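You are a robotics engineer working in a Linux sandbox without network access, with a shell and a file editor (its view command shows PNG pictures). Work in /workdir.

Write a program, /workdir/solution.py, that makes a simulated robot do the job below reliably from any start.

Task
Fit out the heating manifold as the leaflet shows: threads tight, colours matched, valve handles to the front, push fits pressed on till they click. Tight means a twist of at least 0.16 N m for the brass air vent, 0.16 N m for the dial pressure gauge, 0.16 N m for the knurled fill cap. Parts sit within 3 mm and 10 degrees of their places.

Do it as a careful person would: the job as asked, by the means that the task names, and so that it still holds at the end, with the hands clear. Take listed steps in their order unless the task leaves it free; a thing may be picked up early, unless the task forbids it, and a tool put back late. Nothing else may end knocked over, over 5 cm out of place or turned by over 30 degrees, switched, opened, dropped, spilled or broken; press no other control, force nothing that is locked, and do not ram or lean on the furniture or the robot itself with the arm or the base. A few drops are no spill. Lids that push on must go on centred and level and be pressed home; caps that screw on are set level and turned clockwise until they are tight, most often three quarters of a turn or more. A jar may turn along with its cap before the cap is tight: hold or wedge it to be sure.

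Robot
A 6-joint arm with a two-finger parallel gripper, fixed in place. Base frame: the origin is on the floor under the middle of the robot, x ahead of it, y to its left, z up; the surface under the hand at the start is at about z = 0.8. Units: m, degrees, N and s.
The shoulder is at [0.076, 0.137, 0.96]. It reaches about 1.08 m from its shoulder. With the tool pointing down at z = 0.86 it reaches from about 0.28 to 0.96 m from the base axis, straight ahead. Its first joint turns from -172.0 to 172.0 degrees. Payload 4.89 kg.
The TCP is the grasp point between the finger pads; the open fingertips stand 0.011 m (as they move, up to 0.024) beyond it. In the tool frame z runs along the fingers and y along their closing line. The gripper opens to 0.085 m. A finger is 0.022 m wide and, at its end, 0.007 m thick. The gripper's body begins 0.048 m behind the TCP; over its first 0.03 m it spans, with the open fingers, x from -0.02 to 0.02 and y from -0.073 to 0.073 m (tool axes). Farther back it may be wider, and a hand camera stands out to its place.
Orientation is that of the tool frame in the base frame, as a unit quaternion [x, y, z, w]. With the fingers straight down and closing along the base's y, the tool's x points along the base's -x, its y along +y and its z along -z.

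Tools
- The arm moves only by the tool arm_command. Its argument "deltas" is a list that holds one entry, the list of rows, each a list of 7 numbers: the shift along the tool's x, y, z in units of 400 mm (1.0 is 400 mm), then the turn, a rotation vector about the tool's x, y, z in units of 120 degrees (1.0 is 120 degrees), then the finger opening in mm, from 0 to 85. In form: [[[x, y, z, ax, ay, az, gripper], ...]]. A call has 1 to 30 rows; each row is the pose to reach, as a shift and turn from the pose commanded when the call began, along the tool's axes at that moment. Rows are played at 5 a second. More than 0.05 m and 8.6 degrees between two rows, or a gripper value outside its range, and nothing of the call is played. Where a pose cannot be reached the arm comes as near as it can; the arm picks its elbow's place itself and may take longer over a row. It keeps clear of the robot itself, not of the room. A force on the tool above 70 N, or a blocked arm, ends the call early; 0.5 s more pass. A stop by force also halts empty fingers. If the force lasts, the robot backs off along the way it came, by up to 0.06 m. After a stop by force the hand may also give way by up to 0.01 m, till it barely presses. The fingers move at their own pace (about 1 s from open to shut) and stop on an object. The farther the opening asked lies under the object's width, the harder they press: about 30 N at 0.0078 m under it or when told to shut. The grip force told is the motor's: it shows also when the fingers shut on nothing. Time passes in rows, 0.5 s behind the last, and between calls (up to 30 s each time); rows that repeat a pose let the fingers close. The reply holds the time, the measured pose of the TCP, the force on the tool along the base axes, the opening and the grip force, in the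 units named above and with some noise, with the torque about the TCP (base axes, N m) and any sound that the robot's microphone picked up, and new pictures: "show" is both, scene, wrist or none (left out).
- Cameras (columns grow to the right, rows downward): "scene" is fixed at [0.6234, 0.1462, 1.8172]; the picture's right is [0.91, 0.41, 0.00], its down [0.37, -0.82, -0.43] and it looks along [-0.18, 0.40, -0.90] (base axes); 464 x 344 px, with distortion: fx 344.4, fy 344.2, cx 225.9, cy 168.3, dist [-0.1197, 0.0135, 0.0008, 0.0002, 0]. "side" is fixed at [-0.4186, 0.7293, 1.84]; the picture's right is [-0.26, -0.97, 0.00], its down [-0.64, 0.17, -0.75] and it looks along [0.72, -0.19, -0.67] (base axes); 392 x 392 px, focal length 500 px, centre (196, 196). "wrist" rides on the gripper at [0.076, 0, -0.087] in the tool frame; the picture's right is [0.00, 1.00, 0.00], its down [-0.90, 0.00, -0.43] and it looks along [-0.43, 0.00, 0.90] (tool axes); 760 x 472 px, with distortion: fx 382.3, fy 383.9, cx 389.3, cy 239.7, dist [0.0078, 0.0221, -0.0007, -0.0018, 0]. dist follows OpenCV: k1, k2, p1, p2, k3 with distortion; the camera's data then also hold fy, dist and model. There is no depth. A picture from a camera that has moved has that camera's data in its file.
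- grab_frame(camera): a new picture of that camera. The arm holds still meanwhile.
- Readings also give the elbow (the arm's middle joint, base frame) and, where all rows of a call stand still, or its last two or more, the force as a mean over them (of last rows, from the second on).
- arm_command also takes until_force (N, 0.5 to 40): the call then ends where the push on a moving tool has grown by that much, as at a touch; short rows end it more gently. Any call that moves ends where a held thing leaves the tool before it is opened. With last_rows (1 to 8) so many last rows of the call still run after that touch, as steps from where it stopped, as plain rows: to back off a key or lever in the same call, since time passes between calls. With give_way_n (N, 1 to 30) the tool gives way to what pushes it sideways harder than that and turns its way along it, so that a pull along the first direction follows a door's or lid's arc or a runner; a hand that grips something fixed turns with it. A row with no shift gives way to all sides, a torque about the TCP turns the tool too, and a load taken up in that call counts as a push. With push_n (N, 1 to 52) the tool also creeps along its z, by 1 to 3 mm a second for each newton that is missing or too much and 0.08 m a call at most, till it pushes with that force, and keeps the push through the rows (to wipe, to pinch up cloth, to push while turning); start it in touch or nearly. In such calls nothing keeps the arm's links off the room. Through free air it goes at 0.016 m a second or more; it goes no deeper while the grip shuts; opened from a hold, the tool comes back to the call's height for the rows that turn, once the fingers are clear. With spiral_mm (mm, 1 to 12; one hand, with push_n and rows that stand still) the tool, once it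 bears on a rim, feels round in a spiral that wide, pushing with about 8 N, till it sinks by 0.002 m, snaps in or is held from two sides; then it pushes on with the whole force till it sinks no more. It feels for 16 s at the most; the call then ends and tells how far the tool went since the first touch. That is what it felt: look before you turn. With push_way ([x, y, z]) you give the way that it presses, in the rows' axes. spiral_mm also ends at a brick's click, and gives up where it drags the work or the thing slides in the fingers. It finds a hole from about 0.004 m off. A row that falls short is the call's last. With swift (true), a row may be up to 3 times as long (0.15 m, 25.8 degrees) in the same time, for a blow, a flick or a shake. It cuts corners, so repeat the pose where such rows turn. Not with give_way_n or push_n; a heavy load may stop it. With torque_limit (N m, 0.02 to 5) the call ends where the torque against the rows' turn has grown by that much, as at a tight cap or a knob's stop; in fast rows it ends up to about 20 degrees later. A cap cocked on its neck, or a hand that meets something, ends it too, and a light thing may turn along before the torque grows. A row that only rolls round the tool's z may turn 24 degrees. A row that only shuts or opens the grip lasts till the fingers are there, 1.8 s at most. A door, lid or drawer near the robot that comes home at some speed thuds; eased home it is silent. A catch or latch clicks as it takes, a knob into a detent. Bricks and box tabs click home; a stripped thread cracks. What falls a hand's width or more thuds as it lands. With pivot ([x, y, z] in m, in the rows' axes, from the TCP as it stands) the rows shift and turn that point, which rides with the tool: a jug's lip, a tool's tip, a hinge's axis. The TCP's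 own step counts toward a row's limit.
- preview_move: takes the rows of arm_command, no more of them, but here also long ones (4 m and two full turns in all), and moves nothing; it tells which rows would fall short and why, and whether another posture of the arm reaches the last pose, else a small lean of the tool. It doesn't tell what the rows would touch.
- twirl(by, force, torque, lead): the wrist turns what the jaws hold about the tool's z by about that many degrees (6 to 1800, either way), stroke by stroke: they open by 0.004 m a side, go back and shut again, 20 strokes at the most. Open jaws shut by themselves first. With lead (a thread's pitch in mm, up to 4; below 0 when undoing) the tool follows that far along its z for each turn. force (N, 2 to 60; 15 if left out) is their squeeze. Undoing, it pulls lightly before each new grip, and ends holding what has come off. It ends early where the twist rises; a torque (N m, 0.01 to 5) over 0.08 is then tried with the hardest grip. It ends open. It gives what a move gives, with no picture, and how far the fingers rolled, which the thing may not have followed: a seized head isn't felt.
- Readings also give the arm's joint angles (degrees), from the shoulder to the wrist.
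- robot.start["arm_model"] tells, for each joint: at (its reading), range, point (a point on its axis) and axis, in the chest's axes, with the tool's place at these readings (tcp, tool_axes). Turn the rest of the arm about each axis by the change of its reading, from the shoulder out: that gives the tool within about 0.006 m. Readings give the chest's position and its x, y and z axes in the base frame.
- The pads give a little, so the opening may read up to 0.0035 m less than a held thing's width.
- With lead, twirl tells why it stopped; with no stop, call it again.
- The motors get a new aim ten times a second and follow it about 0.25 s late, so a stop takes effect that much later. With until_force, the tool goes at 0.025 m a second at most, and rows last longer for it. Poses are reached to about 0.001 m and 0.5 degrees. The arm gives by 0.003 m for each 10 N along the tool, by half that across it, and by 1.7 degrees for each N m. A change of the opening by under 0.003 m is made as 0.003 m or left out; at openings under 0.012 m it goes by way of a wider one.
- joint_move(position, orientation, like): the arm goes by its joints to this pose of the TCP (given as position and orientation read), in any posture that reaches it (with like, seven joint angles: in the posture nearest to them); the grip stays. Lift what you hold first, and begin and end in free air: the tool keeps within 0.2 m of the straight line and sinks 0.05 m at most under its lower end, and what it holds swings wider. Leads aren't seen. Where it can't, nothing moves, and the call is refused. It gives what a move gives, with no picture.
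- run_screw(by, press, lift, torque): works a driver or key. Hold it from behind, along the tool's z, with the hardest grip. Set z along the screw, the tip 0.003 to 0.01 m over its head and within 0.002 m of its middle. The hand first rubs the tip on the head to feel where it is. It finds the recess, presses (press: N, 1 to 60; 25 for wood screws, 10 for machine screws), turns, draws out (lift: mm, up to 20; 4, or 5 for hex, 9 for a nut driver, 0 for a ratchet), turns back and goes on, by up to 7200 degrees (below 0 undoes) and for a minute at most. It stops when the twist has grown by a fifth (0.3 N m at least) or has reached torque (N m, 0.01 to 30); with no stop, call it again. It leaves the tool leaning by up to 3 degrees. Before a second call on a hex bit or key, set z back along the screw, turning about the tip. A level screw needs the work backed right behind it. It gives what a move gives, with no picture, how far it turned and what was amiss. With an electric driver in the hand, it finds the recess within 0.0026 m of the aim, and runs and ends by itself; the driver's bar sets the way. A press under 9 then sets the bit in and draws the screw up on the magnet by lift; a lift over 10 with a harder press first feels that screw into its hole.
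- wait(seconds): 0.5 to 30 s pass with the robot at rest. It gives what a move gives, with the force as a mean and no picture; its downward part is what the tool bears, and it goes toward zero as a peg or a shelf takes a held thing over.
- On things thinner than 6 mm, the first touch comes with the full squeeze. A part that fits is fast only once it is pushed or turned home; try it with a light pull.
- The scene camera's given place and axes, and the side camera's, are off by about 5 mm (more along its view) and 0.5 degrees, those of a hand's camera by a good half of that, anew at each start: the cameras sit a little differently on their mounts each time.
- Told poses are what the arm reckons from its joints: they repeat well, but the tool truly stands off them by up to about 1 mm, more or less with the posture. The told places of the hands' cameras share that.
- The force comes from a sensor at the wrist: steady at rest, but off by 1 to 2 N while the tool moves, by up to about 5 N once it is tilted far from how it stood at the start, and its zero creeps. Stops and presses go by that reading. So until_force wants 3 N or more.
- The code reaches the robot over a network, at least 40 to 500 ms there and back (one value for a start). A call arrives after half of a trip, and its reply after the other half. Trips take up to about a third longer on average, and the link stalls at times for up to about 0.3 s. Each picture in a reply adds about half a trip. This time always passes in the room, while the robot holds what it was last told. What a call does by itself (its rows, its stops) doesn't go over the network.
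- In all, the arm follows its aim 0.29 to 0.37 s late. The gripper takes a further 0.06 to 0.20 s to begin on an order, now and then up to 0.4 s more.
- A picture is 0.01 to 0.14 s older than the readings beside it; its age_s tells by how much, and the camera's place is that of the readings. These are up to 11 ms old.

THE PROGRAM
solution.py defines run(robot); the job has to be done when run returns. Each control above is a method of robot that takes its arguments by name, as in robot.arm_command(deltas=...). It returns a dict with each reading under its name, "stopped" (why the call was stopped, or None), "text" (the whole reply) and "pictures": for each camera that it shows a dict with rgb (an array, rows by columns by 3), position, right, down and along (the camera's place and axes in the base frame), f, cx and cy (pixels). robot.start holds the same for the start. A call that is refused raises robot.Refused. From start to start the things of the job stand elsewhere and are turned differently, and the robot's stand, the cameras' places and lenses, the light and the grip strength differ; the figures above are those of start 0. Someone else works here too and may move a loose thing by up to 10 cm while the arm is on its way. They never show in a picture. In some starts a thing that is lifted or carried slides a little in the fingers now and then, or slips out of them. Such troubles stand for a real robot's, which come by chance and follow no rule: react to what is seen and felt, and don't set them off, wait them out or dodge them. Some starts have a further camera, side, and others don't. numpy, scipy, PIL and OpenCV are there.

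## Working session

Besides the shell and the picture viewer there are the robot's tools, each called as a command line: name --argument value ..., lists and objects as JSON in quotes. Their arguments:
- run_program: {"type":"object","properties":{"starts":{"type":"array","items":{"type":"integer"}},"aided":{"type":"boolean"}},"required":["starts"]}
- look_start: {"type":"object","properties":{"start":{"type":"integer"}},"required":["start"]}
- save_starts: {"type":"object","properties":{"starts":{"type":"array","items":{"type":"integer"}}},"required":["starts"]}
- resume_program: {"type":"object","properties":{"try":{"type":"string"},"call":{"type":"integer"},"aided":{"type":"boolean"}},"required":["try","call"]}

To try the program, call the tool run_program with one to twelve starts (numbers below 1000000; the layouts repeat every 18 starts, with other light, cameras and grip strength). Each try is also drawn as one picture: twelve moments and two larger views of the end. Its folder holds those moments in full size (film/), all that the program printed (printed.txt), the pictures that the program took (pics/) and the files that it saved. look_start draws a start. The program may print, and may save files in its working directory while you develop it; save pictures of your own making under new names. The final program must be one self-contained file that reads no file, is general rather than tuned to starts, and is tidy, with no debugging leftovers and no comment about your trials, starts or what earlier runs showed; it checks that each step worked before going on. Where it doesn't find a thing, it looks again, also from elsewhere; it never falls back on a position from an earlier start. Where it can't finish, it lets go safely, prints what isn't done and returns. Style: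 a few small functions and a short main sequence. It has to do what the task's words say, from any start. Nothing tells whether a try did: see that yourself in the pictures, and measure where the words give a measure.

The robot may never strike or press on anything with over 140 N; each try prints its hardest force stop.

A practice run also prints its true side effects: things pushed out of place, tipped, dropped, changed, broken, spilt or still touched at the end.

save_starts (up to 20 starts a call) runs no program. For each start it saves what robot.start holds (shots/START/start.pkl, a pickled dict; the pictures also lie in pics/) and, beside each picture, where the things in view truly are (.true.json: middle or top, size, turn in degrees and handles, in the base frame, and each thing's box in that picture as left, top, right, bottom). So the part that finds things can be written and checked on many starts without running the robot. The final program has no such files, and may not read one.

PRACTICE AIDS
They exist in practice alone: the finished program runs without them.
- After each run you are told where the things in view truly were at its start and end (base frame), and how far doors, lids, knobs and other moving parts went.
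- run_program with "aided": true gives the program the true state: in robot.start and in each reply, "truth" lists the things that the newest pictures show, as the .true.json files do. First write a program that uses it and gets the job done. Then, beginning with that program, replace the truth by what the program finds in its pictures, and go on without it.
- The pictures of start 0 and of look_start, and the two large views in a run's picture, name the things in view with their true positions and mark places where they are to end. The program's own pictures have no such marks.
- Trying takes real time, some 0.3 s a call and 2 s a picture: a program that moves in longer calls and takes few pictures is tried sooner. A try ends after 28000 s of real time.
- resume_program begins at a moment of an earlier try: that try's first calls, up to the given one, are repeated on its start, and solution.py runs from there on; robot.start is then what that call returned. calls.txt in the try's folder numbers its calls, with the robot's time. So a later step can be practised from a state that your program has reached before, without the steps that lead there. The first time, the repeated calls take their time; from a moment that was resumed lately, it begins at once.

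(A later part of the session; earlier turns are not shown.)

run_program --starts '[8,1,7]' --aided true

```text
start 8: the program ran to its end; ended at 1467 s after 506 calls; force stops 0; side effects: none; picture: runs/009_start8/film.png
truly, at the start (base frame, m): brass air vent middle [0.203, 0.647, 0.825], turned -1.0 degrees; dial pressure gauge middle [0.147, 0.744, 0.831], turned -149.0 degrees; knurled fill cap middle [0.444, 0.368, 0.817], turned 53.0 degrees; red push fit valve middle [0.231, 0.743, 0.839], turned -45.0 degrees; blue push fit valve middle [0.28, 0.793, 0.839], turned -45.0 degrees; yellow push fit valve middle [0.181, 0.694, 0.839], turned -45.0 degrees; red banded pipe tail middle [0.64, 0.421, 0.854], turned -45.0 degrees; blue banded pipe tail middle [0.562, 0.343, 0.854], turned -45.0 degrees; yellow banded pipe tail middle [0.601, 0.382, 0.854], turned -45.0 degrees; white push fit cap middle [0.419, 0.325, 0.822], turned 31.0 degrees; white push fit cap middle [0.503, 0.353, 0.822], turned 116.0 degrees; white push fit cap middle [0.551, 0.282, 0.822], turned -102.0 degrees; heating manifold middle [0.421, 0.562, 0.851], turned -45.0 degrees; manifold kit board middle [0.396, 0.538, 0.819], turned -45.0 degrees; manifold leaflet middle [0.574, 0.736, 0.933], turned -48.0 degrees; arbor press ram middle [0.781, 0.456, 0.99], slid to -0.0 (shut 0.0, open 0.04)
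truly, at the end (base frame, m): brass air vent middle [0.317, 0.665, 0.903], turned -110.0 degrees; dial pressure gauge middle [0.481, 0.501, 0.891], turned 130.0 degrees; knurled fill cap middle [0.522, 0.46, 0.881], turned -106.0 degrees; red push fit valve middle [0.354, 0.62, 0.903], turned -51.0 degrees; blue push fit valve middle [0.395, 0.579, 0.903], turned -44.0 degrees; yellow push fit valve middle [0.436, 0.538, 0.903], turned -53.0 degrees; red banded pipe tail middle [0.358, 0.624, 0.958], turned 62.0 degrees; blue banded pipe tail middle [0.399, 0.583, 0.958], turned -14.0 degrees; yellow banded pipe tail middle [0.44, 0.542, 0.958], turned 61.0 degrees; white push fit cap middle [0.44, 0.542, 0.996], turned 55.0 degrees; white push fit cap middle [0.399, 0.583, 0.996], turned 124.0 degrees; white push fit cap middle [0.358, 0.624, 0.996], turned -13.0 degrees; heating manifold middle [0.42, 0.562, 0.851], turned -45.0 degrees; manifold kit board middle [0.396, 0.538, 0.819], turned -45.0 degrees; manifold leaflet middle [0.574, 0.736, 0.933], turned -48.0 degrees; drill driver chuck middle [0.16, 0.882, 1.007], turned to 0.0 degrees (shut 0.0, open 360.0)
truly, parts that move: arbor press ram slides from 0 (shut) to 40 (open) mm: -0 at the start, -0 to -0 on the way, -0 at the end; drill driver chuck turns from 0 (shut) to 360 (open) degrees: -0 at the start, -0 to -0 on the way, 0 at the end; drill driver direction switch slides from 0 (shut) to 8 (open) mm: 0 at the start, 0 to 0 on the way, 0 at the end; smoke detector test button slides from 0 (shut) to 4 (open) mm: -0 at the start, -0 to -0 on the way, -0 at the end; glue gun switch turns from -8 (shut) to 8 (open) degrees: -8 at the start, -8 to -8 on the way, -8 at the end; drill driver trigger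 slides from 0 (shut) to 8 (open) mm: -0 at the start, -0 to -0 on the way, -0 at the end; drill driver battery release button slides from 0 (shut) to 4 (open) mm: -0 at the start, -0 to -0 on the way, -0 at the end; fluted dowel slides from 0 (shut) to 25 (open) mm: 0 at the start, 0 to 0 on the way, 0 at the end
   verify air vent 0.96 [ 1.1  0.3 -0.2 -0.1 -0.7  0. ]
   verify pressure gauge 1.04 [ 0.5  0.4  1.1  0.5 -0.2 -0. ]
   verify fill cap 1.02 [ 0.7  0.6  0.2  1.6 -0.3  0. ]
   verify red valve 0.78 [ 0.5  0.1  0.6 -0.2 -0.4 -0.9]
   verify blue valve 0.89 [-0.7  0.3  1.1 -0.   1.1  0.1]
   verify yellow valve 0.78 [-0.4  0.2  1.1 -0.3  0.5 -4.1]
   verify red tail 0.96 [ 0.1  1.6  1.3  1.  -0.3  0. ]
blue tail: it has moved
   verify blue tail 0.96 [ 1.1  0.9  1.2  0.2 -1.1  0. ]
yellow tail: it is not where it was seen
   verify yellow tail 0.87 [-1.1  0.4  1.   0.1  0.1  0. ]
   verify cap on the red tail 1.02 [ 0.1  1.3  1.3  1.1 -0.4  0. ]
cap on the blue tail: it has moved
   verify cap on the blue tail 1.07 [-0.   1.   0.9  0.5 -0.  -0. ]
   verify cap on the yellow tail 1.06 [-0.1  0.6  1.  -0.4  0.2 -0. ]
not done: []

start 1: the program ran to its end; ended at 758 s after 243 calls; force stops 0; side effects: none; picture: runs/009_start1/film.png
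truly, at the start (base frame, m): brass air vent middle [0.292, 0.517, 0.825], turned -35.0 degrees; dial pressure gauge middle [0.507, 0.419, 0.831], turned 53.0 degrees; knurled fill cap middle [0.407, 0.305, 0.808], turned 101.0 degrees; red push fit valve middle [0.337, 0.708, 0.839], turned -45.0 degrees; blue push fit valve middle [0.387, 0.757, 0.839], turned -45.0 degrees; yellow push fit valve middle [0.288, 0.658, 0.839], turned -45.0 degrees; red banded pipe tail middle [0.746, 0.385, 0.854], turned -45.0 degrees; blue banded pipe tail middle [0.668, 0.308, 0.854], turned -45.0 degrees; yellow banded pipe tail middle [0.707, 0.346, 0.854], turned -45.0 degrees; white push fit cap middle [0.365, 0.265, 0.813], turned -150.0 degrees; white push fit cap middle [0.561, 0.254, 0.822], turned 100.0 degrees; white push fit cap middle [0.532, 0.194, 0.813], turned 46.0 degrees; oak moulding middle [0.75, 0.127, 0.84], turned -45.0 degrees; green block battery middle [0.757, 0.219, 0.808], turned -45.0 degrees; smoke detector test button middle [0.833, 0.225, 0.834], slid to -0.0 (shut 0.0, open 0.004); grey block battery middle [0.863, 0.255, 0.839], turned -45.0 degrees
truly, at the end (base frame, m): brass air vent middle [0.424, 0.629, 0.903], turned -155.0 degrees; dial pressure gauge middle [0.459, 0.477, 0.826], turned 47.0 degrees; knurled fill cap middle [0.629, 0.424, 0.881], turned -162.0 degrees; red push fit valve middle [0.337, 0.708, 0.839], turned -45.0 degrees; blue push fit valve middle [0.387, 0.757, 0.839], turned -45.0 degrees; yellow push fit valve middle [0.288, 0.658, 0.839], turned -45.0 degrees; red banded pipe tail middle [0.746, 0.385, 0.854], turned -45.0 degrees; blue banded pipe tail middle [0.668, 0.308, 0.854], turned -45.0 degrees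; yellow banded pipe tail middle [0.707, 0.346, 0.854], turned -45.0 degrees; white push fit cap middle [0.365, 0.265, 0.813], turned -150.0 degrees; white push fit cap middle [0.561, 0.254, 0.822], turned 100.0 degrees; white push fit cap middle [0.532, 0.194, 0.813], turned 46.0 degrees; drill driver chuck middle [0.267, 0.846, 1.007], turned to -0.0 degrees (shut 0.0, open 360.0); drill driver battery release button middle [0.315, 0.895, 0.838], slid to -0.0 (shut 0.0, open 0.004); drill driver middle [0.343, 0.923, 0.944], turned 135.0 degrees; drill driver battery middle [0.357, 0.937, 0.826], turned 135.0 degrees
truly, parts that move: smoke detector test button slides from 0 (shut) to 4 (open) mm: -0 at the start, -0 to -0 on the way, -0 at the end; arbor press ram slides from 0 (shut) to 40 (open) mm: -0 at the start, -0 to -0 on the way, -0 at the end; drill driver chuck turns from 0 (shut) to 360 (open) degrees: -0 at the start, -0 to -0 on the way, -0 at the end; drill driver battery release button slides from 0 (shut) to 4 (open) mm: -0 at the start, -0 to -0 on the way, -0 at the end; arbor press lever turns from 0 (shut) to 100 (open) degrees: -0 at the start, -0 to -0 on the way, -0 at the end; glue gun switch turns from -8 (shut) to 8 (open) degrees: -8 at the start, -8 to -8 on the way, -8 at the end; drill driver trigger slides from 0 (shut) to 8 (open) mm: -0 at the start, -0 to -0 on the way, -0 at the end; drill driver direction switch slides from 0 (shut) to 8 (open) mm: 0 at the start, 0 to 0 on the way, 0 at the end
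   verify air vent 0.78 [-0.8  2.6  0.3  2.3  0.2 -0. ]
pressure gauge: the fingers did not get hold of it
pressure gauge: the fingers did not get hold of it
pressure gauge: it has moved
   verify fill cap 0.98 [ 1.1 -0.4  1.   0.2 -0.5  0. ]
Traceback (most recent call last):
  File "solution.py", line 1238, in run
    try: _run(robot)
         ~~~~^^^^^^^
  File "solution.py", line 1154, in run
    install(arm, bench, part)
    ~~~~~~~^^^^^^^^^^^^^^^^^^
  File "solution.py", line 1139, in install
    grasp, goal, to_port = plan(arm, bench, part)
                           ~~~~^^^^^^^^^^^^^^^^^^
  File "solution.py", line 1214, in g
    try: r = f(*a, **k)
             ~^^^^^^^^^
  File "solution.py", line 991, in plan
    for stance, spin in stances + [(np.eye(4), True)] * (shape.profile[:3, 1].max() > 0.01):
                                  ~~~~~~~~~~~~~~~~~~~~^~~~~~~~~~~~~~~~~~~~~~~~~~~~~~~~~~~~~
TypeError: can't multiply sequence by non-int of type 'numpy.bool'

start 7: the program ran to its end; ended at 125 s after 52 calls; force stops 0; side effects: none; picture: runs/009_start7/film.png
truly, at the start (base frame, m): brass air vent middle [0.353, 0.519, 0.825], turned 65.0 degrees; dial pressure gauge middle [0.368, 0.439, 0.833], turned -45.0 degrees; knurled fill cap middle [0.38, 0.376, 0.817], turned 24.0 degrees; red push fit valve middle [0.337, 0.637, 0.839], turned -45.0 degrees; blue push fit valve middle [0.387, 0.687, 0.839], turned -45.0 degrees; yellow push fit valve middle [0.288, 0.588, 0.839], turned -45.0 degrees; red banded pipe tail middle [0.746, 0.315, 0.854], turned -45.0 degrees; blue banded pipe tail middle [0.668, 0.237, 0.854], turned -45.0 degrees; yellow banded pipe tail middle [0.707, 0.276, 0.854], turned -45.0 degrees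; white push fit cap middle [0.513, 0.304, 0.822], turned 130.0 degrees; white push fit cap middle [0.585, 0.227, 0.822], turned 128.0 degrees; white push fit cap middle [0.606, 0.131, 0.822], turned 28.0 degrees; oak moulding middle [0.75, 0.057, 0.84], turned -45.0 degrees; green block battery middle [0.757, 0.149, 0.808], turned -45.0 degrees; smoke detector test button middle [0.833, 0.154, 0.834], slid to -0.0 (shut 0.0, open 0.004); grey block battery middle [0.863, 0.184, 0.839], turned -45.0 degrees
truly, at the end (base frame, m): brass air vent middle [0.353, 0.519, 0.825], turned 65.0 degrees; dial pressure gauge middle [0.368, 0.439, 0.833], turned -45.0 degrees; knurled fill cap middle [0.38, 0.376, 0.817], turned 24.0 degrees; red push fit valve middle [0.337, 0.637, 0.839], turned -45.0 degrees; blue push fit valve middle [0.387, 0.687, 0.839], turned -45.0 degrees; yellow push fit valve middle [0.288, 0.588, 0.839], turned -45.0 degrees; red banded pipe tail middle [0.746, 0.315, 0.854], turned -45.0 degrees; blue banded pipe tail middle [0.668, 0.237, 0.854], turned -45.0 degrees; yellow banded pipe tail middle [0.707, 0.276, 0.854], turned -45.0 degrees; white push fit cap middle [0.513, 0.304, 0.822], turned 130.0 degrees; white push fit cap middle [0.585, 0.227, 0.822], turned 128.0 degrees; white push fit cap middle [0.606, 0.131, 0.822], turned 28.0 degrees; heating manifold middle [0.527, 0.456, 0.851], turned -45.0 degrees; manifold kit board middle [0.502, 0.432, 0.819], turned -45.0 degrees; drill driver chuck middle [0.266, 0.776, 1.007], turned to -0.0 degrees (shut 0.0, open 360.0); drill driver battery release button middle [0.315, 0.824, 0.838], slid to -0.0 (shut 0.0, open 0.004)
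truly, parts that move: smoke detector test button slides from 0 (shut) to 4 (open) mm: -0 at the start, -0 to -0 on the way, -0 at the end; arbor press ram slides from 0 (shut) to 40 (open) mm: -0 at the start, -0 to -0 on the way, -0 at the end; drill driver chuck turns from 0 (shut) to 360 (open) degrees: -0 at the start, -0 to -0 on the way, -0 at the end; drill driver battery release button slides from 0 (shut) to 4 (open) mm: -0 at the start, -0 to -0 on the way, -0 at the end; arbor press lever turns from 0 (shut) to 100 (open) degrees: -0 at the start, -0 to -0 on the way, -0 at the end; glue gun switch turns from -8 (shut) to 8 (open) degrees: -8 at the start, -8 to -8 on the way, -8 at the end; drill driver trigger slides from 0 (shut) to 8 (open) mm: -0 at the start, -0 to -0 on the way, -0 at the end; drill driver direction switch slides from 0 (shut) to 8 (open) mm: 0 at the start, 0 to 0 on the way, 0 at the end
Traceback (most recent call last):
  File "solution.py", line 1238, in run
    try: _run(robot)
         ~~~~^^^^^^^
  File "solution.py", line 1154, in run
    install(arm, bench, part)
    ~~~~~~~^^^^^^^^^^^^^^^^^^
  File "solution.py", line 1139, in install
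    grasp, goal, to_port = plan(arm, bench, part)
                           ~~~~^^^^^^^^^^^^^^^^^^
  File "solution.py", line 1214, in g
    try: r = f(*a, **k)
             ~^^^^^^^^^
  File "solution.py", line 991, in plan
    for stance, spin in stances + [(np.eye(4), True)] * (shape.profile[:3, 1].max() > 0.01):
                                  ~~~~~~~~~~~~~~~~~~~~^~~~~~~~~~~~~~~~~~~~~~~~~~~~~~~~~~~~~
TypeError: can't multiply sequence by non-int of type 'numpy.bool'
```

```bash
cd /workdir; tail -12 v/mem.log; cut -c1-260 runs/009_start8/log.txt | head -150
```

```text
12:22:38
Mem:            3984         303        3720          13         168        3680
USER       PID %CPU %MEM    VSZ   RSS TTY      STAT START   TIME COMMAND
root         1  0.3  0.3  66508 14160 ?        S<Ll 09:52   0:33 /process_api --firecracker-init --addr 0.0.0.0:2024 --max-ws-buffer-size 32768 --bloc
12:23:38
Mem:            3984         306        3719          13         165        3678
USER       PID %CPU %MEM    VSZ   RSS TTY      STAT START   TIME COMMAND
root         1  0.3  0.3  66484 14148 ?        S<Ll 09:52   0:33 /process_api --firecracker-init --addr 0.0.0.0:2024 --max-ws-buffer-size 32768 --bloc
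   0.0 #0 find_manifold  cpu 0
  31.8 #14 survey  cpu 7
  78.9       air vent mid [-213.8  -92.9    7.1] axis [0.71, 0.7, 0.0] | off truth [-0.2  0.1 -2.8] tilt 90/90 yaw -1.0
  78.9       pressure gauge mid [-321.9  -64.5   15.5] axis [0.01, -0.03, 1.0] | off truth [-0.2 -0.4 -0.4] tilt 2/0 yaw -149.0
  78.9       fill cap mid [ 153.5 -121.7    3.5] axis [-0.01, -0.04, 1.0] | off truth [-0.6 -1.8  1.6] tilt 2/0 yaw 53.0
  78.9       red valve mid [-261.8    0.2   23.6] axis [0.0, -0.0, 1.0] | off truth [-0.  -0.5 -0.2] tilt 0/0 yaw -45.0
  78.9       blue valve mid [-261.8   69.1   24.8] axis [-0.0, -0.0, 1.0] | off truth [ 0.5 -1.6  0.9] tilt 0/0 yaw -45.0
  78.9       yellow valve mid [-261.2  -67.9   24. ] axis [-0.02, -0.07, 1.0] | off truth [ 1.   1.4 -0.2] tilt 4/0 yaw -45.0
  78.9       red tail mid [254.   54.6  38.7] axis [0.01, 0.03, 1.0] | off truth [-1.3 -1.5 -0.2] tilt 2/0 yaw -45.0
  78.9       blue tail mid [254.2 -55.1  38.9] axis [0.0, 0.03, 1.0] | off truth [-1.  -0.9  0.1] tilt 2/0 yaw -45.0
  78.9       yellow tail mid [254.    0.5  37.7] axis [0.0, 0.03, 1.0] | off truth [-1.2 -0.5 -1.1] tilt 2/0 yaw -45.0
  78.9       cap on the red tail mid [ 289.1 -106.7    8.6] axis [-0.02, -0.04, 1.0] | off truth [-1.5 -1.6  1.8] tilt 3/0 yaw -102.0
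  78.9       cap on the blue tail mid [ 166.3 -169.9    9.1] axis [-0.0, -0.01, 1.0] | off truth [-0.5 -1.9  2.2] tilt 1/0 yaw 31.0
  78.9       cap on the yellow tail mid [205.4 -90.7   8.9] axis [-0.02, -0.05, 1.0] | off truth [-1.1 -1.9  2.1] tilt 3/0 yaw 116.0
  78.9 #47 inspect air vent cpu 85
 119.8       settle 2 4 1.01
 119.8       settle 2 1 1.01
 119.8       mid [-213.4  -93.     9.3] axis [0.71, 0.7, -0.01] | off truth [ 0.2  0.  -0.6] tilt 91/90 yaw -1.0
 119.8 #52 plan air vent cpu 86
 119.8       lean 60 tip at [-2.4 -0.6 39.6] to_port True tool axis at goal [-0.43, 0.75, -0.5]
 119.8 #52 pick air vent cpu 87
 126.7       settle 1 1 0.88
 126.7       settle 3 1 0.96
 132.7     #57 {'until_force': 4} tcp [-202.8  -77.2   26.8] roll 55 {'force': [0.1, -0.3, 0.2], 'gripper_width': 0.0407, 'grasp_force': 0.0}
 136.2       width 31.7 grip 31
 136.2 #59 set_in air vent cpu 87
 142.0 #60 check_hold air vent cpu 88
 142.9       change [-0.1 -0.6 -0.2  0.  -0.3  0. ] width 31.7
 142.9       before mid [-144.7   -0.9  126.6] axis [-0.0, -0.0, 1.0] | off truth [ 1.   0.2 -1.3] tilt 0/1 yaw -97.0
 142.9       after  mid [-145.3   -0.9  126.4] axis [-0.01, 0.0, 1.0] | off truth [ 0.4  0.3 -1.5] tilt 0/1 yaw -97.0
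 146.5     #63 {'until_force': 5} tcp [-135.5  -15.4  112.1] roll -13 {'stopped': "stopped in row 8: the force on the tool changed by as much as was asked; the commanded pose now lies on the row's line, as far along as the tool got", 'force': [1.0, -1.1, -1.6]
 146.5 #63 let_go air vent cpu 88
 149.4 #65 screw_tight air vent cpu 88
 157.1     #68 {'until_force': 4} tcp [-145.     0.2  121.7] roll -62 {'force': [0.6, 0.5, 0.0], 'gripper_width': 0.0405, 'grasp_force': 0.1}
 201.7     #69 {'twirl': 1} tcp [-144.4    0.6  120.2] roll 118 {'force': [0.4, -0.1, -0.2], 'gripper_width': 0.0475, 'grasp_force': 0.1, 'fingers rolled': 720.0, 'strokes': 5}
 254.8     #70 {'twirl': 1} tcp [-144.2    0.1  118.1] roll 118 {'force': [0.0, -0.1, 0.0], 'gripper_width': 0.0475, 'grasp_force': 0.1, 'fingers rolled': 720.0, 'strokes': 5}
 268.3     #71 {'twirl': 1} tcp [-144.3    0.2  118.4] roll 128 {'stopped': 'the twist at the wrist rose to the torque asked for', 'force': [0.2, -0.4, -0.4], 'gripper_width': 0.0475, 'grasp_force': 0.1, 'fingers rolled': 1.0, 'strokes': 2}
 269.7 #72 verify air vent cpu 88
 282.0       settle 2 2 0.96
 282.0 PRINT    verify air vent 0.96 [ 1.1  0.3 -0.2 -0.1 -0.7  0. ]
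 282.0 #77 inspect pressure gauge cpu 89
 291.5       settle 2 4 1.17
 291.5       settle 2 1 1.21
 291.5       mid [-321.4  -64.9   16.9] axis [0.0, 0.0, 1.0] | off truth [ 0.3 -0.5  1.1] tilt 0/0 yaw -149.0
 291.5 #82 plan pressure gauge cpu 89
 291.5       lean 0 tip at [ 0.   0.  25.6] to_port True tool axis at goal [0.0, 0.0, -1.0]
 291.5 #82 pick pressure gauge cpu 91
 297.2       settle 1 1 1.47
 297.2       settle 3 1 1.26
 303.0     #87 {'until_force': 4} tcp [-320.5  -65.3   44.7] roll -58 {'force': [0.3, -0.1, -0.4], 'gripper_width': 0.0524, 'grasp_force': 0.1}
 306.5       width 43.1 grip 32
 306.5 #89 set_in pressure gauge cpu 92
 311.2 #90 check_hold pressure gauge cpu 92
 312.2       change [ 0.5  0.3 -0.5  0.3  0.1 -0. ] width 43.1
 312.2       before mid [ 86.8  -0.5 115.4] axis [0.0, 0.0, 1.0] | off truth [0.6 0.7 1.6] tilt 0/1 yaw 124.0
 312.2       after  mid [ 86.3  -0.8 114.9] axis [-0.0, 0.01, 1.0] | off truth [0.1 0.4 1.2] tilt 0/1 yaw 124.0
 315.7     #93 {'until_force': 5} tcp [ 87.9  -0.6 110.5] roll -7 {'stopped': "stopped in row 7: the force on the tool changed by as much as was asked; the commanded pose now lies on the row's line, as far along as the tool got", 'force': [0.0, 0.1, -0.6], 'gr
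 315.7 #93 let_go pressure gauge cpu 92
 318.8 #95 screw_tight pressure gauge cpu 92
 325.3     #98 {'until_force': 4} tcp [ 87.1   0.1 109.5] roll -66 {'force': [0.4, -0.2, -1.0], 'gripper_width': 0.0528, 'grasp_force': 0.2}
 371.7     #99 {'twirl': 1} tcp [ 87.6  -0.1 108.7] roll 114 {'force': [0.2, 0.3, -0.4], 'gripper_width': 0.064, 'grasp_force': 0.0, 'fingers rolled': 720.0, 'strokes': 5}
 434.4     #100 {'twirl': 1} tcp [ 87.4   0.1 108.7] roll 48 {'stopped': 'the twist at the wrist rose to the torque asked for', 'force': [0.0, -0.3, 0.1], 'gripper_width': 0.064, 'grasp_force': 0.0, 'fingers rolled': 670.0, 'strokes': 6}
 435.9 #101 verify pressure gauge cpu 92
 446.2       settle 2 2 1.04
 446.2 PRINT    verify pressure gauge 1.04 [ 0.5  0.4  1.1  0.5 -0.2 -0. ]
 446.2 #106 inspect fill cap cpu 93
 455.4       settle 2 4 1.26
 455.4       settle 2 1 1.25
 455.4       mid [ 154.  -120.7    3.1] axis [-0.0, 0.0, 1.0] | off truth [-0.3 -1.2  1.3] tilt 0/0 yaw 53.0
 455.4 #111 plan fill cap cpu 93
 455.4       lean 15 tip at [ 0.5 -1.7  6.3] to_port True tool axis at goal [-0.18, -0.18, -0.97]
 455.4 #111 pick fill cap cpu 94
 460.2       settle 1 1 1.10
 460.2       settle 3 1 1.18
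 466.2     #116 {'until_force': 4} tcp [ 149.7 -121.6   23.9] roll -121 {'force': [-0.1, 0.4, -0.2], 'gripper_width': 0.0356, 'grasp_force': 0.1}
 469.9       width 26.0 grip 32
 469.9 #118 set_in fill cap cpu 94
 476.2 #119 check_hold fill cap cpu 94
 477.2       change [ 0.3 -1.1 -1.7 -1.4 -0.4 -0. ] width 26.0
 477.2       before mid [145.   -0.1 106.9] axis [-0.01, -0.0, 1.0] | off truth [ 1.3 -0.2  1.1] tilt 0/1 yaw -105.0
 477.2       after  mid [144.4  -0.7 105.1] axis [0.01, 0.02, 1.0] | off truth [ 0.7 -0.8 -0.7] tilt 1/1 yaw -105.0
 481.0     #122 {'until_force': 5} tcp [149.3   3.4  92.7] roll 30 {'stopped': "stopped in row 9: the force on the tool changed by as much as was asked; the commanded pose now lies on the row's line, as far along as the tool got", 'force': [0.4, 0.1, 0.4], 'gr
 481.0 #122 let_go fill cap cpu 94
 483.9 #124 screw_tight fill cap cpu 94
 489.6     #127 {'until_force': 4} tcp [144.9   0.1  91.7] roll 18 {'force': [-0.1, 0.1, -0.2], 'gripper_width': 0.0352, 'grasp_force': 0.0}
 542.5     #128 {'twirl': 1} tcp [145.7   0.4  88.9] roll 18 {'force': [0.3, -0.1, -0.6], 'gripper_width': 0.0407, 'grasp_force': 0.1, 'fingers rolled': 720.0, 'strokes': 6}
 580.4     #129 {'twirl': 1} tcp [145.6  -0.4  87.5] roll -32 {'stopped': 'the twist at the wrist rose to the torque asked for', 'force': [0.2, -0.3, -1.1], 'gripper_width': 0.0407, 'grasp_force': 0.0, 'fingers rolled': 357.0, 'strokes': 5}
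 582.0 #130 verify fill cap cpu 94
 590.5       settle 2 2 1.02
 590.5 PRINT    verify fill cap 1.02 [ 0.7  0.6  0.2  1.6 -0.3  0. ]
 590.5 #135 inspect red valve cpu 95
 601.1       settle 2 3 0.86
 601.1       settle 2 1 0.85
 601.1       mid [-261.6    0.3   25. ] axis [-0.0, 0.0, 1.0] | off truth [-0.1 -0.3  1.1] tilt 0/0 yaw -45.0
 601.1 #140 plan red valve cpu 95
 601.1       lean 0 tip at [ 0.   0.  47.1] to_port True tool axis at goal [-0.0, 0.0, -1.0]
 601.1 #140 pick red valve cpu 97
 606.7       settle 1 1 0.84
 606.7       settle 3 1 0.83
 612.6     #145 {'until_force': 4} tcp [-262.     0.3   65.8] roll -83 {'force': [0.5, 0.1, -0.5], 'gripper_width': 0.0352, 'grasp_force': 0.0}
 616.2       width 26.0 grip 33
 616.2 #147 set_in red valve cpu 97
 619.1 #148 check_hold red valve cpu 97
 620.0       change [-0.5 -0.3  0.1 -0.1  0.1  0.9] width 26.0
 620.0       before mid [-86.1   0.7 135. ] axis [0.01, -0.0, 1.0] | off truth [ 0.  -0.1  1.2] tilt 0/0 yaw -45.0
 620.0       after  mid [-86.4   1.1 135.1] axis [0.01, -0.0, 1.0] | off truth [-0.2  0.4  1.3] tilt 0/0 yaw -45.0
 623.8     #151 {'until_force': 5} tcp [-87.3  -0.2 142.5] roll -96 {'stopped': "stopped in row 8: the force on the tool changed by as much as was asked; the commanded pose now lies on the row's line, as far along as the tool got", 'force': [0.7, 0.6, -1.5], '
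 626.3     #152 {'push_n': 8, 'spiral_mm': 4, 'push_way': [-0.003527900898965117, -0.005246878107526024, 0.9999800118929238]} tcp [-87.2  -0.2 136.4] roll -96 {'stopped': 'stopped in row 2: it sank and bears again, or is held from two sides; the commanded pose
 626.3 #152 let_go red valve cpu 97
 629.4 #154 press_home red valve cpu 97
 636.1     #157 {'until_force': 28} tcp [-87.2   0.2 141. ] roll -97 {'stopped': "stopped in row 16: the force on the tool changed by as much as was asked; the commanded pose now lies on the row's line, as far along as the tool got", 'heard': 'snap', 'force': 
 637.5 #158 verify red valve cpu 98
 648.0       settle 2 2 0.78
 648.0 PRINT    verify red valve 0.78 [ 0.5  0.1  0.6 -0.2 -0.4 -0.9]
 648.0 #163 inspect blue valve cpu 98
 657.8       settle 2 3 0.79
 657.8       settle 2 1 0.80
 657.8       mid [-261.6   70.5   24.5] axis [-0.0, 0.0, 1.0] | off truth [ 0.7 -0.2  0.7] tilt 0/0 yaw -45.0
 657.8 #168 plan blue valve cpu 99
 657.8       lean 0 tip at [ 0.   0.  47.1] to_port True tool axis at goal [0.0, -0.0, -1.0]
 657.8 #168 pick blue valve cpu 100
 662.5       settle 1 1 0.84
 662.5       settle 3 1 0.81
 668.5     #173 {'until_force': 4} tcp [-261.8   69.9   65.3] roll -71 {'force': [0.2, -0.2, -0.2], 'gripper_width': 0.0352, 'grasp_force': 0.1}
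 672.3       width 24.9 grip 29
 672.3 #175 set_in blue valve cpu 100
 685.1     #176 {'until_force': 8} tcp [-29.1  -0.3 176.7] roll -87 {'force': [0.1, -0.3, -2.2], 'gripper_width': 0.0249, 'grasp_force': 29.8}
 685.1 #176 check_hold blue valve cpu 100
 686.1       change [-0.6  0.3  0.3  0.   0.5 -1.1] width 24.9
 686.1       before mid [-29.   -0.2 136.1] axis [0.0, 0.0, 1.0] | off truth [-0.3 -0.5  1.3] tilt 0/1 yaw -45.0
 686.1       after  mid [-28.7   0.1 136.4] axis [0.0, -0.01, 1.0] | off truth [-0.1 -0.1  1.6] tilt 0/1 yaw -45.0
 689.8     #179 {'until_force': 5} tcp [-29.3   0.2 142.2] roll -88 {'stopped': "stopped in row 9: the force on the tool changed by as much as was asked; the commanded pose now lies on the row's line, as far along as the tool got", 'force': [0.2, -0.9, -2.0], 
 693.4     #180 {'push_n': 8, 'spiral_mm': 4, 'push_way': [-0.0059581966204884755, -0.004062134050423664, 0.9999739991419716]} tcp [-29.4   0.4 135.9] roll -88 {'stopped': 'stopped in row 2: it sank and bears again, or is held from two sides; the commanded pos
 693.4 #180 let_go blue valve cpu 101
 696.4 #182 press_home blue valve cpu 101
 703.1     #185 {'until_force': 28} tcp [-29.3   0.1 141.3] roll -87 {'stopped': "stopped in row 16: the force on the tool changed by as much as was asked; the commanded pose now lies on the row's line, as far along as the tool got", 'heard': 'snap', 'force': 
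 704.5 #186 verify blue valve cpu 101
 714.5       settle 2 2 0.89
 714.5 PRINT    verify blue valve 0.89 [-0.7  0.3  1.1 -0.   1.1  0.1]
 714.5 #191 inspect yellow valve cpu 101
 723.9       settle 2 4 0.57
 723.9       settle 2 2 0.56
 723.9       settle 2 1 0.69
 723.9       mid [-261.6  -68.7   23.9] axis [-0.0, 0.0, 1.0] | off truth [0.2 0.3 0.2] tilt 0/0 yaw -45.0
 723.9 #196 plan yellow valve cpu 102
 723.9       lean 0 tip at [ 0.   0.  47.1] to_port True tool axis at goal [-0.0, -0.0, -1.0]
 723.9 #196 pick yellow valve cpu 104
 729.3       settle 1 1 0.75
 729.3       settle 3 1 0.67
 735.3     #201 {'until_force': 4} tcp [-262.2  -68.2   64.8] roll -49 {'force': [0.2, -0.1, -0.5], 'gripper_width': 0.0356, 'grasp_force': 0.1}
```

View /workdir/runs/009_start8/film.png

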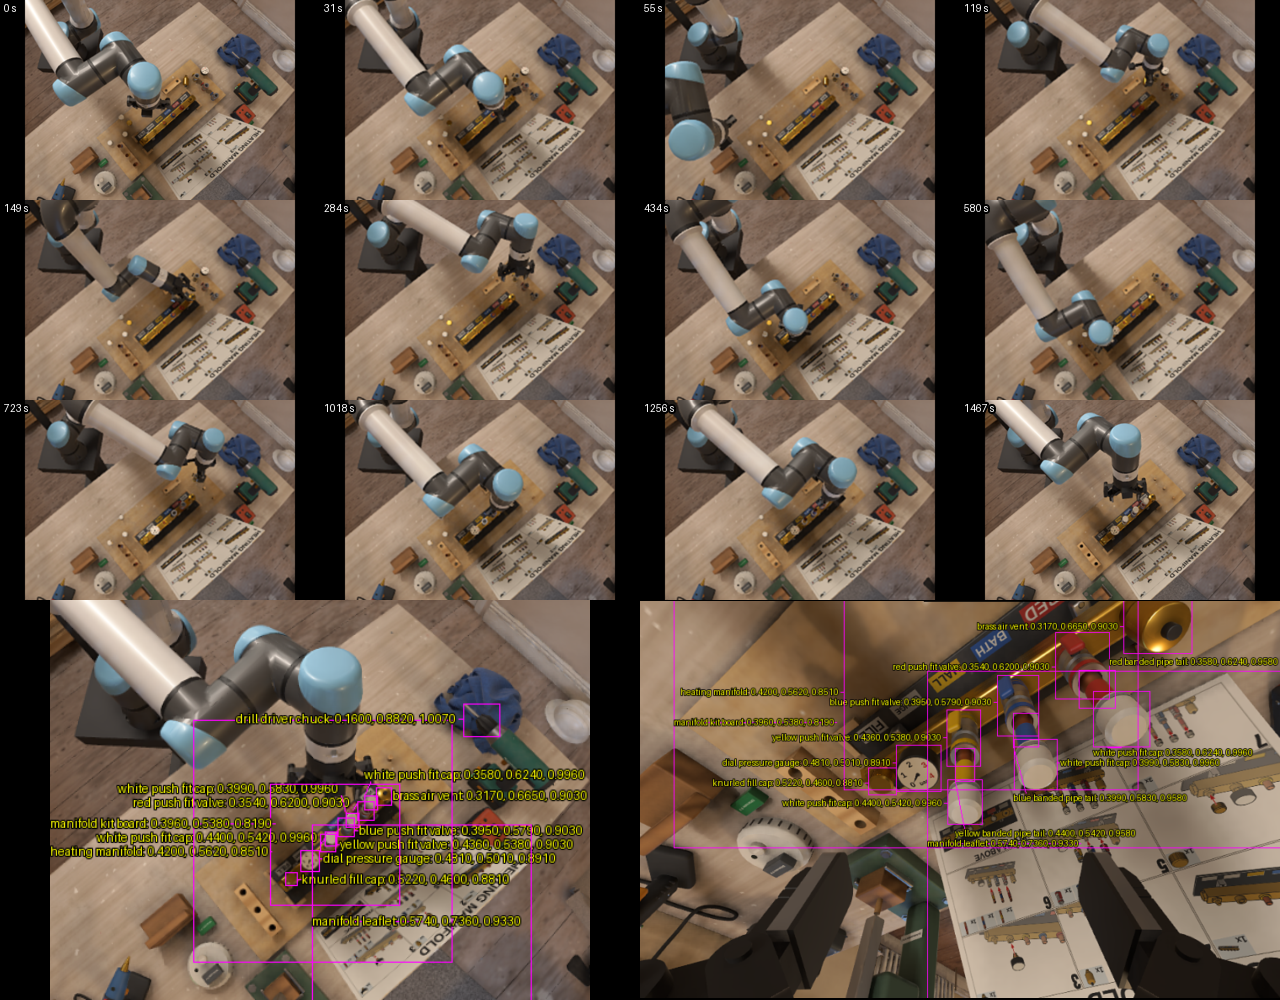

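```bash
cd /workdir; grep -v "^Mem\|USER" v/mem.log | grep -v "workcell-venv\|process_api" | awk 'NR%6==0' | head -20; grep Mem v/mem.log | awk '{print $3}' | tr '\n' ' '; sed -e "s/stopped in row \([0-9]*\): the force on the tool changed[^\"]*\"/F\1\"/" runs/009_start8/log.txt | cut -c1-230 | sed -n '151,400p' | grep -v "before\|settle . 1 \|let_go\|set_in"
```

```text
11:42:36
11:48:36
11:54:37
12:00:37
12:06:37
12:12:37
12:18:37
356 316 335 516 681 1396 1182 647 712 712 698 698 710 716 865 915 643 642 664 917 845 661 663 827 836 733 711 703 727 759 474 490 503 774 464 478 457 464 460 476 513 472 465 303 306  738.8       width 26.0 grip 32
 757.2     #204 {'until_force': 8} tcp [ 27.8  -0.8 177. ] roll -76 {'force': [-0.2, -0.1, -1.7], 'gripper_width': 0.026, 'grasp_force': 32.0}
 757.2 #204 check_hold yellow valve cpu 104
 758.2       change [-0.2 -0.3 -0.  -0.1 -0.   4.4] width 26.0
 758.2       after  mid [ 28.3  -0.9 136.1] axis [-0.0, 0.0, 1.0] | off truth [-0.6  0.1  0.4] tilt 0/0 yaw -44.0
 762.0     #207 {'until_force': 5} tcp [ 29.1   0.2 141.5] roll -73 {'stopped': "F9", 'force': [0.4, 0.6, -1.1], 'gripper_width': 0.026, 'grasp_force': 32.4}
 764.6     #208 {'push_n': 8, 'spiral_mm': 4, 'push_way': [0.008275464757262036, 0.0018783324648462777, 0.999963993626872]} tcp [ 28.6   0.9 135.1] roll -72 {'stopped': 'stopped in row 2: it sank and bears again, or is held from t
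 767.7 #210 press_home yellow valve cpu 105
 774.4     #213 {'until_force': 28} tcp [ 29.    0.3 141.2] roll -77 {'stopped': "F16", 'heard': 'snap', 'force': [0.4, 0.0, 2.2], 'gripper_width': 0.0, 'grasp_force': 27.1}
 775.8 #214 verify yellow valve cpu 105
 785.6       settle 2 2 0.78
 785.6 PRINT    verify yellow valve 0.78 [-0.4  0.2  1.1 -0.3  0.5 -4.1]
 785.6 #219 inspect red tail cpu 105
 795.4       settle 2 4 0.67
 795.4       mid [255.3  55.8  38.8] axis [-0.0, 0.0, 1.0] | off truth [-0.3 -1.1  0. ] tilt 0/0 yaw -45.0
 795.4 #224 plan red tail cpu 106
 795.4       lean 15 tip at [ 1.2 -1.2 57.9] to_port True tool axis at goal [-0.0, 0.26, -0.97]
 795.4 #224 pick red tail cpu 110
 812.4     #229 {'until_force': 4} tcp [249.9  55.9  74.2] roll 80 {'force': [0.0, 0.4, -0.2], 'gripper_width': 0.024, 'grasp_force': 0.1}
 816.1       width 14.7 grip 34
 821.2 #232 check_hold red tail cpu 111
 822.2       change [ 1.2 -1.   0.3 -0.9 -0.8  0. ] width 14.7
 822.2       after  mid [-86.8   0.7 191.4] axis [-0.0, -0.02, 1.0] | off truth [0.5 0.  0.7] tilt 1/0 yaw 49.0
 825.6     #235 {'until_force': 5} tcp [-86.1  -4.2 195.9] roll 8 {'stopped': "F7", 'force': [0.6, -0.6, -1.4], 'gripper_width': 0.0147, 'grasp_force': 34.3}
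 844.4     #236 {'push_n': 8, 'spiral_mm': 4, 'push_way': [0.23129457065229342, -0.002615011525643293, 0.9728802512650218]} tcp [-86.3  -4.7 178.2] roll 8 {'force': [0.3, 0.4, 7.6], 'gripper_width': 0.0143, 'grasp_force': 33.0, 't
 847.7 #238 press_home red tail cpu 111
 855.0     #241 {'until_force': 28} tcp [-87.    0.4 211.1] roll 8 {'stopped': "F14", 'heard': 'snap', 'force': [0.4, -0.1, 1.9], 'gripper_width': 0.0, 'grasp_force': 27.2}
 856.4 #242 verify red tail cpu 111
 865.9       settle 2 2 0.96
 865.9 PRINT    verify red tail 0.96 [ 0.1  1.6  1.3  1.  -0.3  0. ]
 865.9 #247 inspect blue tail cpu 111
 876.1       settle 2 4 0.55
 876.1       settle 2 2 0.51
 876.1       mid [254.1 -53.1  38.4] axis [-0.0, 0.0, 1.0] | off truth [-2.   0.4 -0.4] tilt 0/0 yaw -45.0
 876.1 #252 plan blue tail cpu 112
 876.1       lean 15 tip at [ 0.   1.6 53.9] to_port True tool axis at goal [-0.07, -0.25, -0.97]
 876.1 #252 pick blue tail cpu 119
 886.7 PRINT blue tail: it has moved
 886.7 #254 survey  cpu 119
 933.9       blue tail mid [255.  -54.6  38.8] axis [0.01, 0.04, 1.0] | off truth [-1.1 -1.1  0.1] tilt 2/0 yaw -45.0
 933.9       yellow tail mid [-334.9  244.8    6.6] axis [-0.44, 0.7, -0.56] | off truth [-248.7  243.5 -136.1] tilt 124/0 yaw 62.0
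 933.9       cap on the red tail mid [ 289.8 -106.     8. ] axis [-0.0, -0.03, 1.0] | off truth [-1.7 -1.7  1.3] tilt 2/0 yaw -102.0
 933.9       cap on the blue tail mid [206.  -90.4   8.2] axis [-0.01, -0.02, 1.0] | off truth [-1.3 -2.2  1.5] tilt 1/0 yaw 116.0
 933.9       cap on the yellow tail mid [ 167.2 -169.2    8.7] axis [-0.0, -0.01, 1.0] | off truth [-0.6 -1.8  2. ] tilt 1/0 yaw 31.0
 933.9 #287 inspect blue tail cpu 163
 976.9       settle 2 4 0.56
 976.9       settle 2 18 0.56
 976.9       mid [255.5 -54.3  39.3] axis [-0.0, 0.0, 1.0] | off truth [-0.6 -0.8  0.6] tilt 0/0 yaw -45.0
 976.9 #292 plan blue tail cpu 164
 976.9       lean 0 tip at [ 0.   0.  70.1] to_port True tool axis at goal [-0.0, 0.0, -1.0]
 976.9 #292 pick blue tail cpu 169
 992.6     #297 {'until_force': 4} tcp [255.8 -53.6  88.1] roll 7 {'force': [-0.1, -0.4, -0.3], 'gripper_width': 0.0235, 'grasp_force': 0.2}
 996.1       width 14.7 grip 31
 999.9 #300 check_hold blue tail cpu 169
1001.0       change [-0.4  1.5 -0.9  1.   0.   0. ] width 14.7
1001.0       after  mid [-30.2   1.4 190.9] axis [0.01, -0.02, 1.0] | off truth [ 0.1 -0.6 -0.8] tilt 1/0 yaw -15.0
1006.4     #303 {'until_force': 5} tcp [-28.3   0.6 193.1] roll 3 {'stopped': "F15", 'force': [0.8, 0.2, -0.3], 'gripper_width': 0.0147, 'grasp_force': 30.6}
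1010.2 #305 press_home blue tail cpu 169
1016.4     #308 {'until_force': 28} tcp [-28.7   0.7 211.1] roll 4 {'stopped': "F14", 'heard': 'snap', 'force': [-0.1, -0.5, 2.7], 'gripper_width': 0.0, 'grasp_force': 26.9}
1017.8 #309 verify blue tail cpu 170
1027.0       settle 2 2 0.96
1027.0 PRINT    verify blue tail 0.96 [ 1.1  0.9  1.2  0.2 -1.1  0. ]
1027.0 #314 inspect yellow tail cpu 170
1038.0       settle 2 3 0.46
1038.0       settle 2 4 0.43
1041.9       settle 3 3 0.48
1041.9       settle 3 2 0.48
1049.4       settle 4 4 0.15
1049.4       settle 4 6 0.19
1049.4 PRINT yellow tail: it is not where it was seen
1049.4 #323 survey  cpu 172
1097.1       yellow tail mid [254.9   0.9  37.8] axis [-0.0, 0.03, 1.0] | off truth [-1.3 -0.7 -0.9] tilt 2/0 yaw -45.0
1097.1       cap on the red tail mid [ 290.  -106.2    9.1] axis [-0.01, -0.05, 1.0] | off truth [-1.6 -1.6  2.4] tilt 3/0 yaw -102.0
1097.1       cap on the blue tail mid [ 167.4 -169.5    9.4] axis [0.01, 0.0, 1.0] | off truth [-0.6 -1.9  2.7] tilt 0/0 yaw 31.0
1097.1       cap on the yellow tail mid [206.2 -90.4   8.9] axis [-0.01, -0.04, 1.0] | off truth [-1.3 -2.1  2.2] tilt 3/0 yaw 116.0
1097.1 #356 inspect yellow tail cpu 197
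1133.5       settle 2 4 0.59
1133.5       mid [257.    1.6  39. ] axis [-0.0, 0.0, 1.0] | off truth [0.7 0.  0.4] tilt 0/0 yaw -45.0
1133.5 #361 plan yellow tail cpu 198
1133.5       lean 0 tip at [ 0.   0.  54.1] to_port True tool axis at goal [-0.0, 0.0, -1.0]
1133.5 #361 pick yellow tail cpu 208
1156.7     #366 {'until_force': 4} tcp [257.    1.6  72.4] roll 88 {'force': [0.5, -0.5, 0.0], 'gripper_width': 0.0244, 'grasp_force': 0.0}
1160.4       width 14.7 grip 32
1165.1 #369 check_hold yellow tail cpu 208
1166.1       change [-0.9  0.6 -0.7  0.2  0.4  0. ] width 14.7
1166.1       after  mid [ 28.8   1.3 192.2] axis [0.01, -0.01, 1.0] | off truth [ 0.2 -0.1 -0.4] tilt 1/0 yaw 64.0
1169.4     #372 {'until_force': 5} tcp [ 29.9  -0.2 194.7] roll -2 {'stopped': "F6", 'force': [0.2, 0.3, -0.5], 'gripper_width': 0.0147, 'grasp_force': 32.0}
1188.1     #373 {'push_n': 8, 'spiral_mm': 4, 'push_way': [-0.002612775834620079, 0.001078668922549574, 0.9999960049299166]} tcp [ 29.9  -0.1 176.4] roll -1 {'force': [-0.9, 1.1, 7.4], 'gripper_width': 0.0143, 'grasp_force': 31.3,
1191.3 #375 press_home yellow tail cpu 208
1197.6     #378 {'until_force': 28} tcp [ 28.7   0.6 211.3] roll -2 {'stopped': "F14", 'heard': 'snap', 'force': [0.1, -0.5, 2.1], 'gripper_width': 0.0, 'grasp_force': 26.9}
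1199.0 #379 verify yellow tail cpu 208
1208.6       settle 2 2 0.87
1208.6 PRINT    verify yellow tail 0.87 [-1.1  0.4  1.   0.1  0.1  0. ]
1208.6 #384 inspect cap on the red tail cpu 209
1219.1       settle 2 4 1.05
1219.1       mid [ 290.4 -105.6    7.7] axis [-0.0, 0.0, 1.0] | off truth [-1.1 -1.1  1.1] tilt 0/0 yaw -102.0
1219.1 #389 plan cap on the red tail cpu 209
1219.1       lean 0 tip at [ 0.   0.  10.7] to_port True tool axis at goal [-0.0, 0.0, -1.0]
1219.1 #389 pick cap on the red tail cpu 210
1232.6     #394 {'until_force': 4} tcp [ 290.2 -105.7   30. ] roll 60 {'force': [-0.1, -0.3, 0.0], 'gripper_width': 0.0337, 'grasp_force': 0.1}
1236.2       width 24.9 grip 34
1241.1 #397 check_hold cap on the red tail cpu 211
1242.0       change [ 0.5 -0.6  0.1 -0.1  0.1 -0. ] width 24.9
1242.0       after  mid [-86.6   3.1 231.4] axis [0.0, 0.0, 1.0] | off truth [ 0.3 -0.3  1.8] tilt 0/1 yaw -14.0
1246.9     #400 {'until_force': 5} tcp [-86.4  -0.4 205.6] roll 8 {'stopped': "F14", 'force': [0.0, 0.4, 0.8], 'gripper_width': 0.0249, 'grasp_force': 34.0}
1249.7 #402 press_home cap on the red tail cpu 211
1256.0     #405 {'until_force': 28} tcp [-86.9   0.4 217.3] roll 8 {'stopped': "F14", 'heard': 'snap', 'force': [-0.3, -0.3, 2.2], 'gripper_width': 0.0, 'grasp_force': 26.9}
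1257.4 #406 verify cap on the red tail cpu 211
1266.9       settle 2 2 1.02
1266.9 PRINT    verify cap on the red tail 1.02 [ 0.1  1.3  1.3  1.1 -0.4  0. ]
1266.9 #411 inspect cap on the blue tail cpu 211
1277.2       settle 2 4 1.10
1277.2       mid [ 167.5 -168.9    7.6] axis [0.0, 0.0, 1.0] | off truth [-0.3 -1.1  1. ] tilt 0/0 yaw 31.0
1277.2 #416 plan cap on the blue tail cpu 212
1277.2       lean 0 tip at [0.  0.  6.7] to_port True tool axis at goal [-0.0, -0.0, -1.0]
1277.2 #416 pick cap on the blue tail cpu 213
1284.5 PRINT cap on the blue tail: it has moved
1284.5 #418 survey  cpu 213
1331.1       cap on the blue tail mid [205.9 -90.8   8.8] axis [0.01, -0.03, 1.0] | off truth [-0.8 -1.5  2.2] tilt 2/0 yaw 116.0
1331.1       cap on the yellow tail mid [ 167.  -169.6    8.9] axis [-0.0, -0.01, 1.0] | off truth [-0.8 -1.8  2.3] tilt 0/0 yaw 31.0
1331.1 #451 inspect cap on the blue tail cpu 236
1366.5       settle 2 4 1.06
1366.5       mid [206.6 -90.    8.2] axis [0.0, 0.0, 1.0] | off truth [-0.2 -0.7  1.6] tilt 0/0 yaw 116.0
1366.5 #456 plan cap on the blue tail cpu 236
1366.5       lean 0 tip at [0.  0.  6.7] to_port True tool axis at goal [-0.0, -0.0, -1.0]
1366.5 #456 pick cap on the blue tail cpu 238
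1378.0     #461 {'until_force': 4} tcp [206.3 -89.8  24.9] roll -12 {'force': [0.1, -0.4, -0.3], 'gripper_width': 0.0343, 'grasp_force': 0.1}
1381.7       width 24.4 grip 33
1385.4 #464 check_hold cap on the blue tail cpu 238
1386.3       change [-0.2 -0.6 -0.2 -0.1 -0.2  0. ] width 24.4
1386.3       after  mid [-29.6  -0.2 230.2] axis [0.0, 0.0, 1.0] | off truth [ 0.4 -0.9  1.6] tilt 0/0 yaw 124.0
1391.4     #467 {'until_force': 5} tcp [-28.2  -0.1 200. ] roll 3 {'stopped': "F15", 'force': [0.4, -1.1, 0.8], 'gripper_width': 0.0244, 'grasp_force': 33.3}
1394.2 #469 press_home cap on the blue tail cpu 238
1400.5     #472 {'until_force': 28} tcp [-29.5   0.1 217.4] roll 3 {'stopped': "F14", 'heard': 'snap', 'force': [0.0, 0.0, 1.1], 'gripper_width': 0.0, 'grasp_force': 26.4}
1401.9 #473 verify cap on the blue tail cpu 238
1411.3       settle 2 2 1.07
1411.3 PRINT    verify cap on the blue tail 1.07 [-0.   1.   0.9  0.5 -0.  -0. ]
1411.3 #478 inspect cap on the yellow tail cpu 239
1421.4       settle 2 4 1.13
1421.4       mid [ 167.8 -168.8    7.7] axis [0.0, 0.0, 1.0] | off truth [-0.2 -1.   1.1] tilt 0/0 yaw 31.0
1421.4 #483 plan cap on the yellow tail cpu 239
1421.4       lean 0 tip at [0.  0.  6.7] to_port True tool axis at goal [-0.0, -0.0, -1.0]
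1421.4 #483 pick cap on the yellow tail cpu 240
1432.8     #488 {'until_force': 4} tcp [ 167.8 -168.6   25.3] roll 6 {'force': [-0.3, -0.4, -0.1], 'gripper_width': 0.0343, 'grasp_force': 0.1}
1436.6       width 24.9 grip 31
1439.5 #491 check_hold cap on the yellow tail cpu 240
1440.5       change [-0.4  0.2  0.3 -0.6 -0.1  0. ] width 24.9
1440.5       after  mid [ 29.6   0.3 231.6] axis [0.0, 0.01, 1.0] | off truth [ 0.8 -1.   1. ] tilt 1/1 yaw 55.0
1443.8     #494 {'until_force': 5} tcp [ 29.6  -0.4 216.9] roll -2 {'stopped': "F7", 'force': [0.0, 0.5, -0.9], 'gripper_width': 0.0249, 'grasp_force': 30.9}
1446.5     #495 {'push_n': 8, 'spiral_mm': 4, 'push_way': [0.01631292316897343, 0.002453341978062, 0.9998639255672854]} tcp [ 30.2  -0.5 199.5] roll -2 {'stopped': 'stopped in row 2: it sank and bears again, or is held from two si
1449.3 #497 press_home cap on the yellow tail cpu 241
1455.8     #500 {'until_force': 28} tcp [ 29.    0.5 217.2] roll -2 {'stopped': "F14", 'force': [-0.1, -0.8, 1.6], 'gripper_width': 0.0, 'grasp_force': 26.9}
1457.1 #501 verify cap on the yellow tail cpu 241
1466.6       settle 2 2 1.06
1466.6 PRINT    verify cap on the yellow tail 1.06 [-0.1  0.6  1.  -0.4  0.2 -0. ]
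1466.6 PRINT not done: []
```

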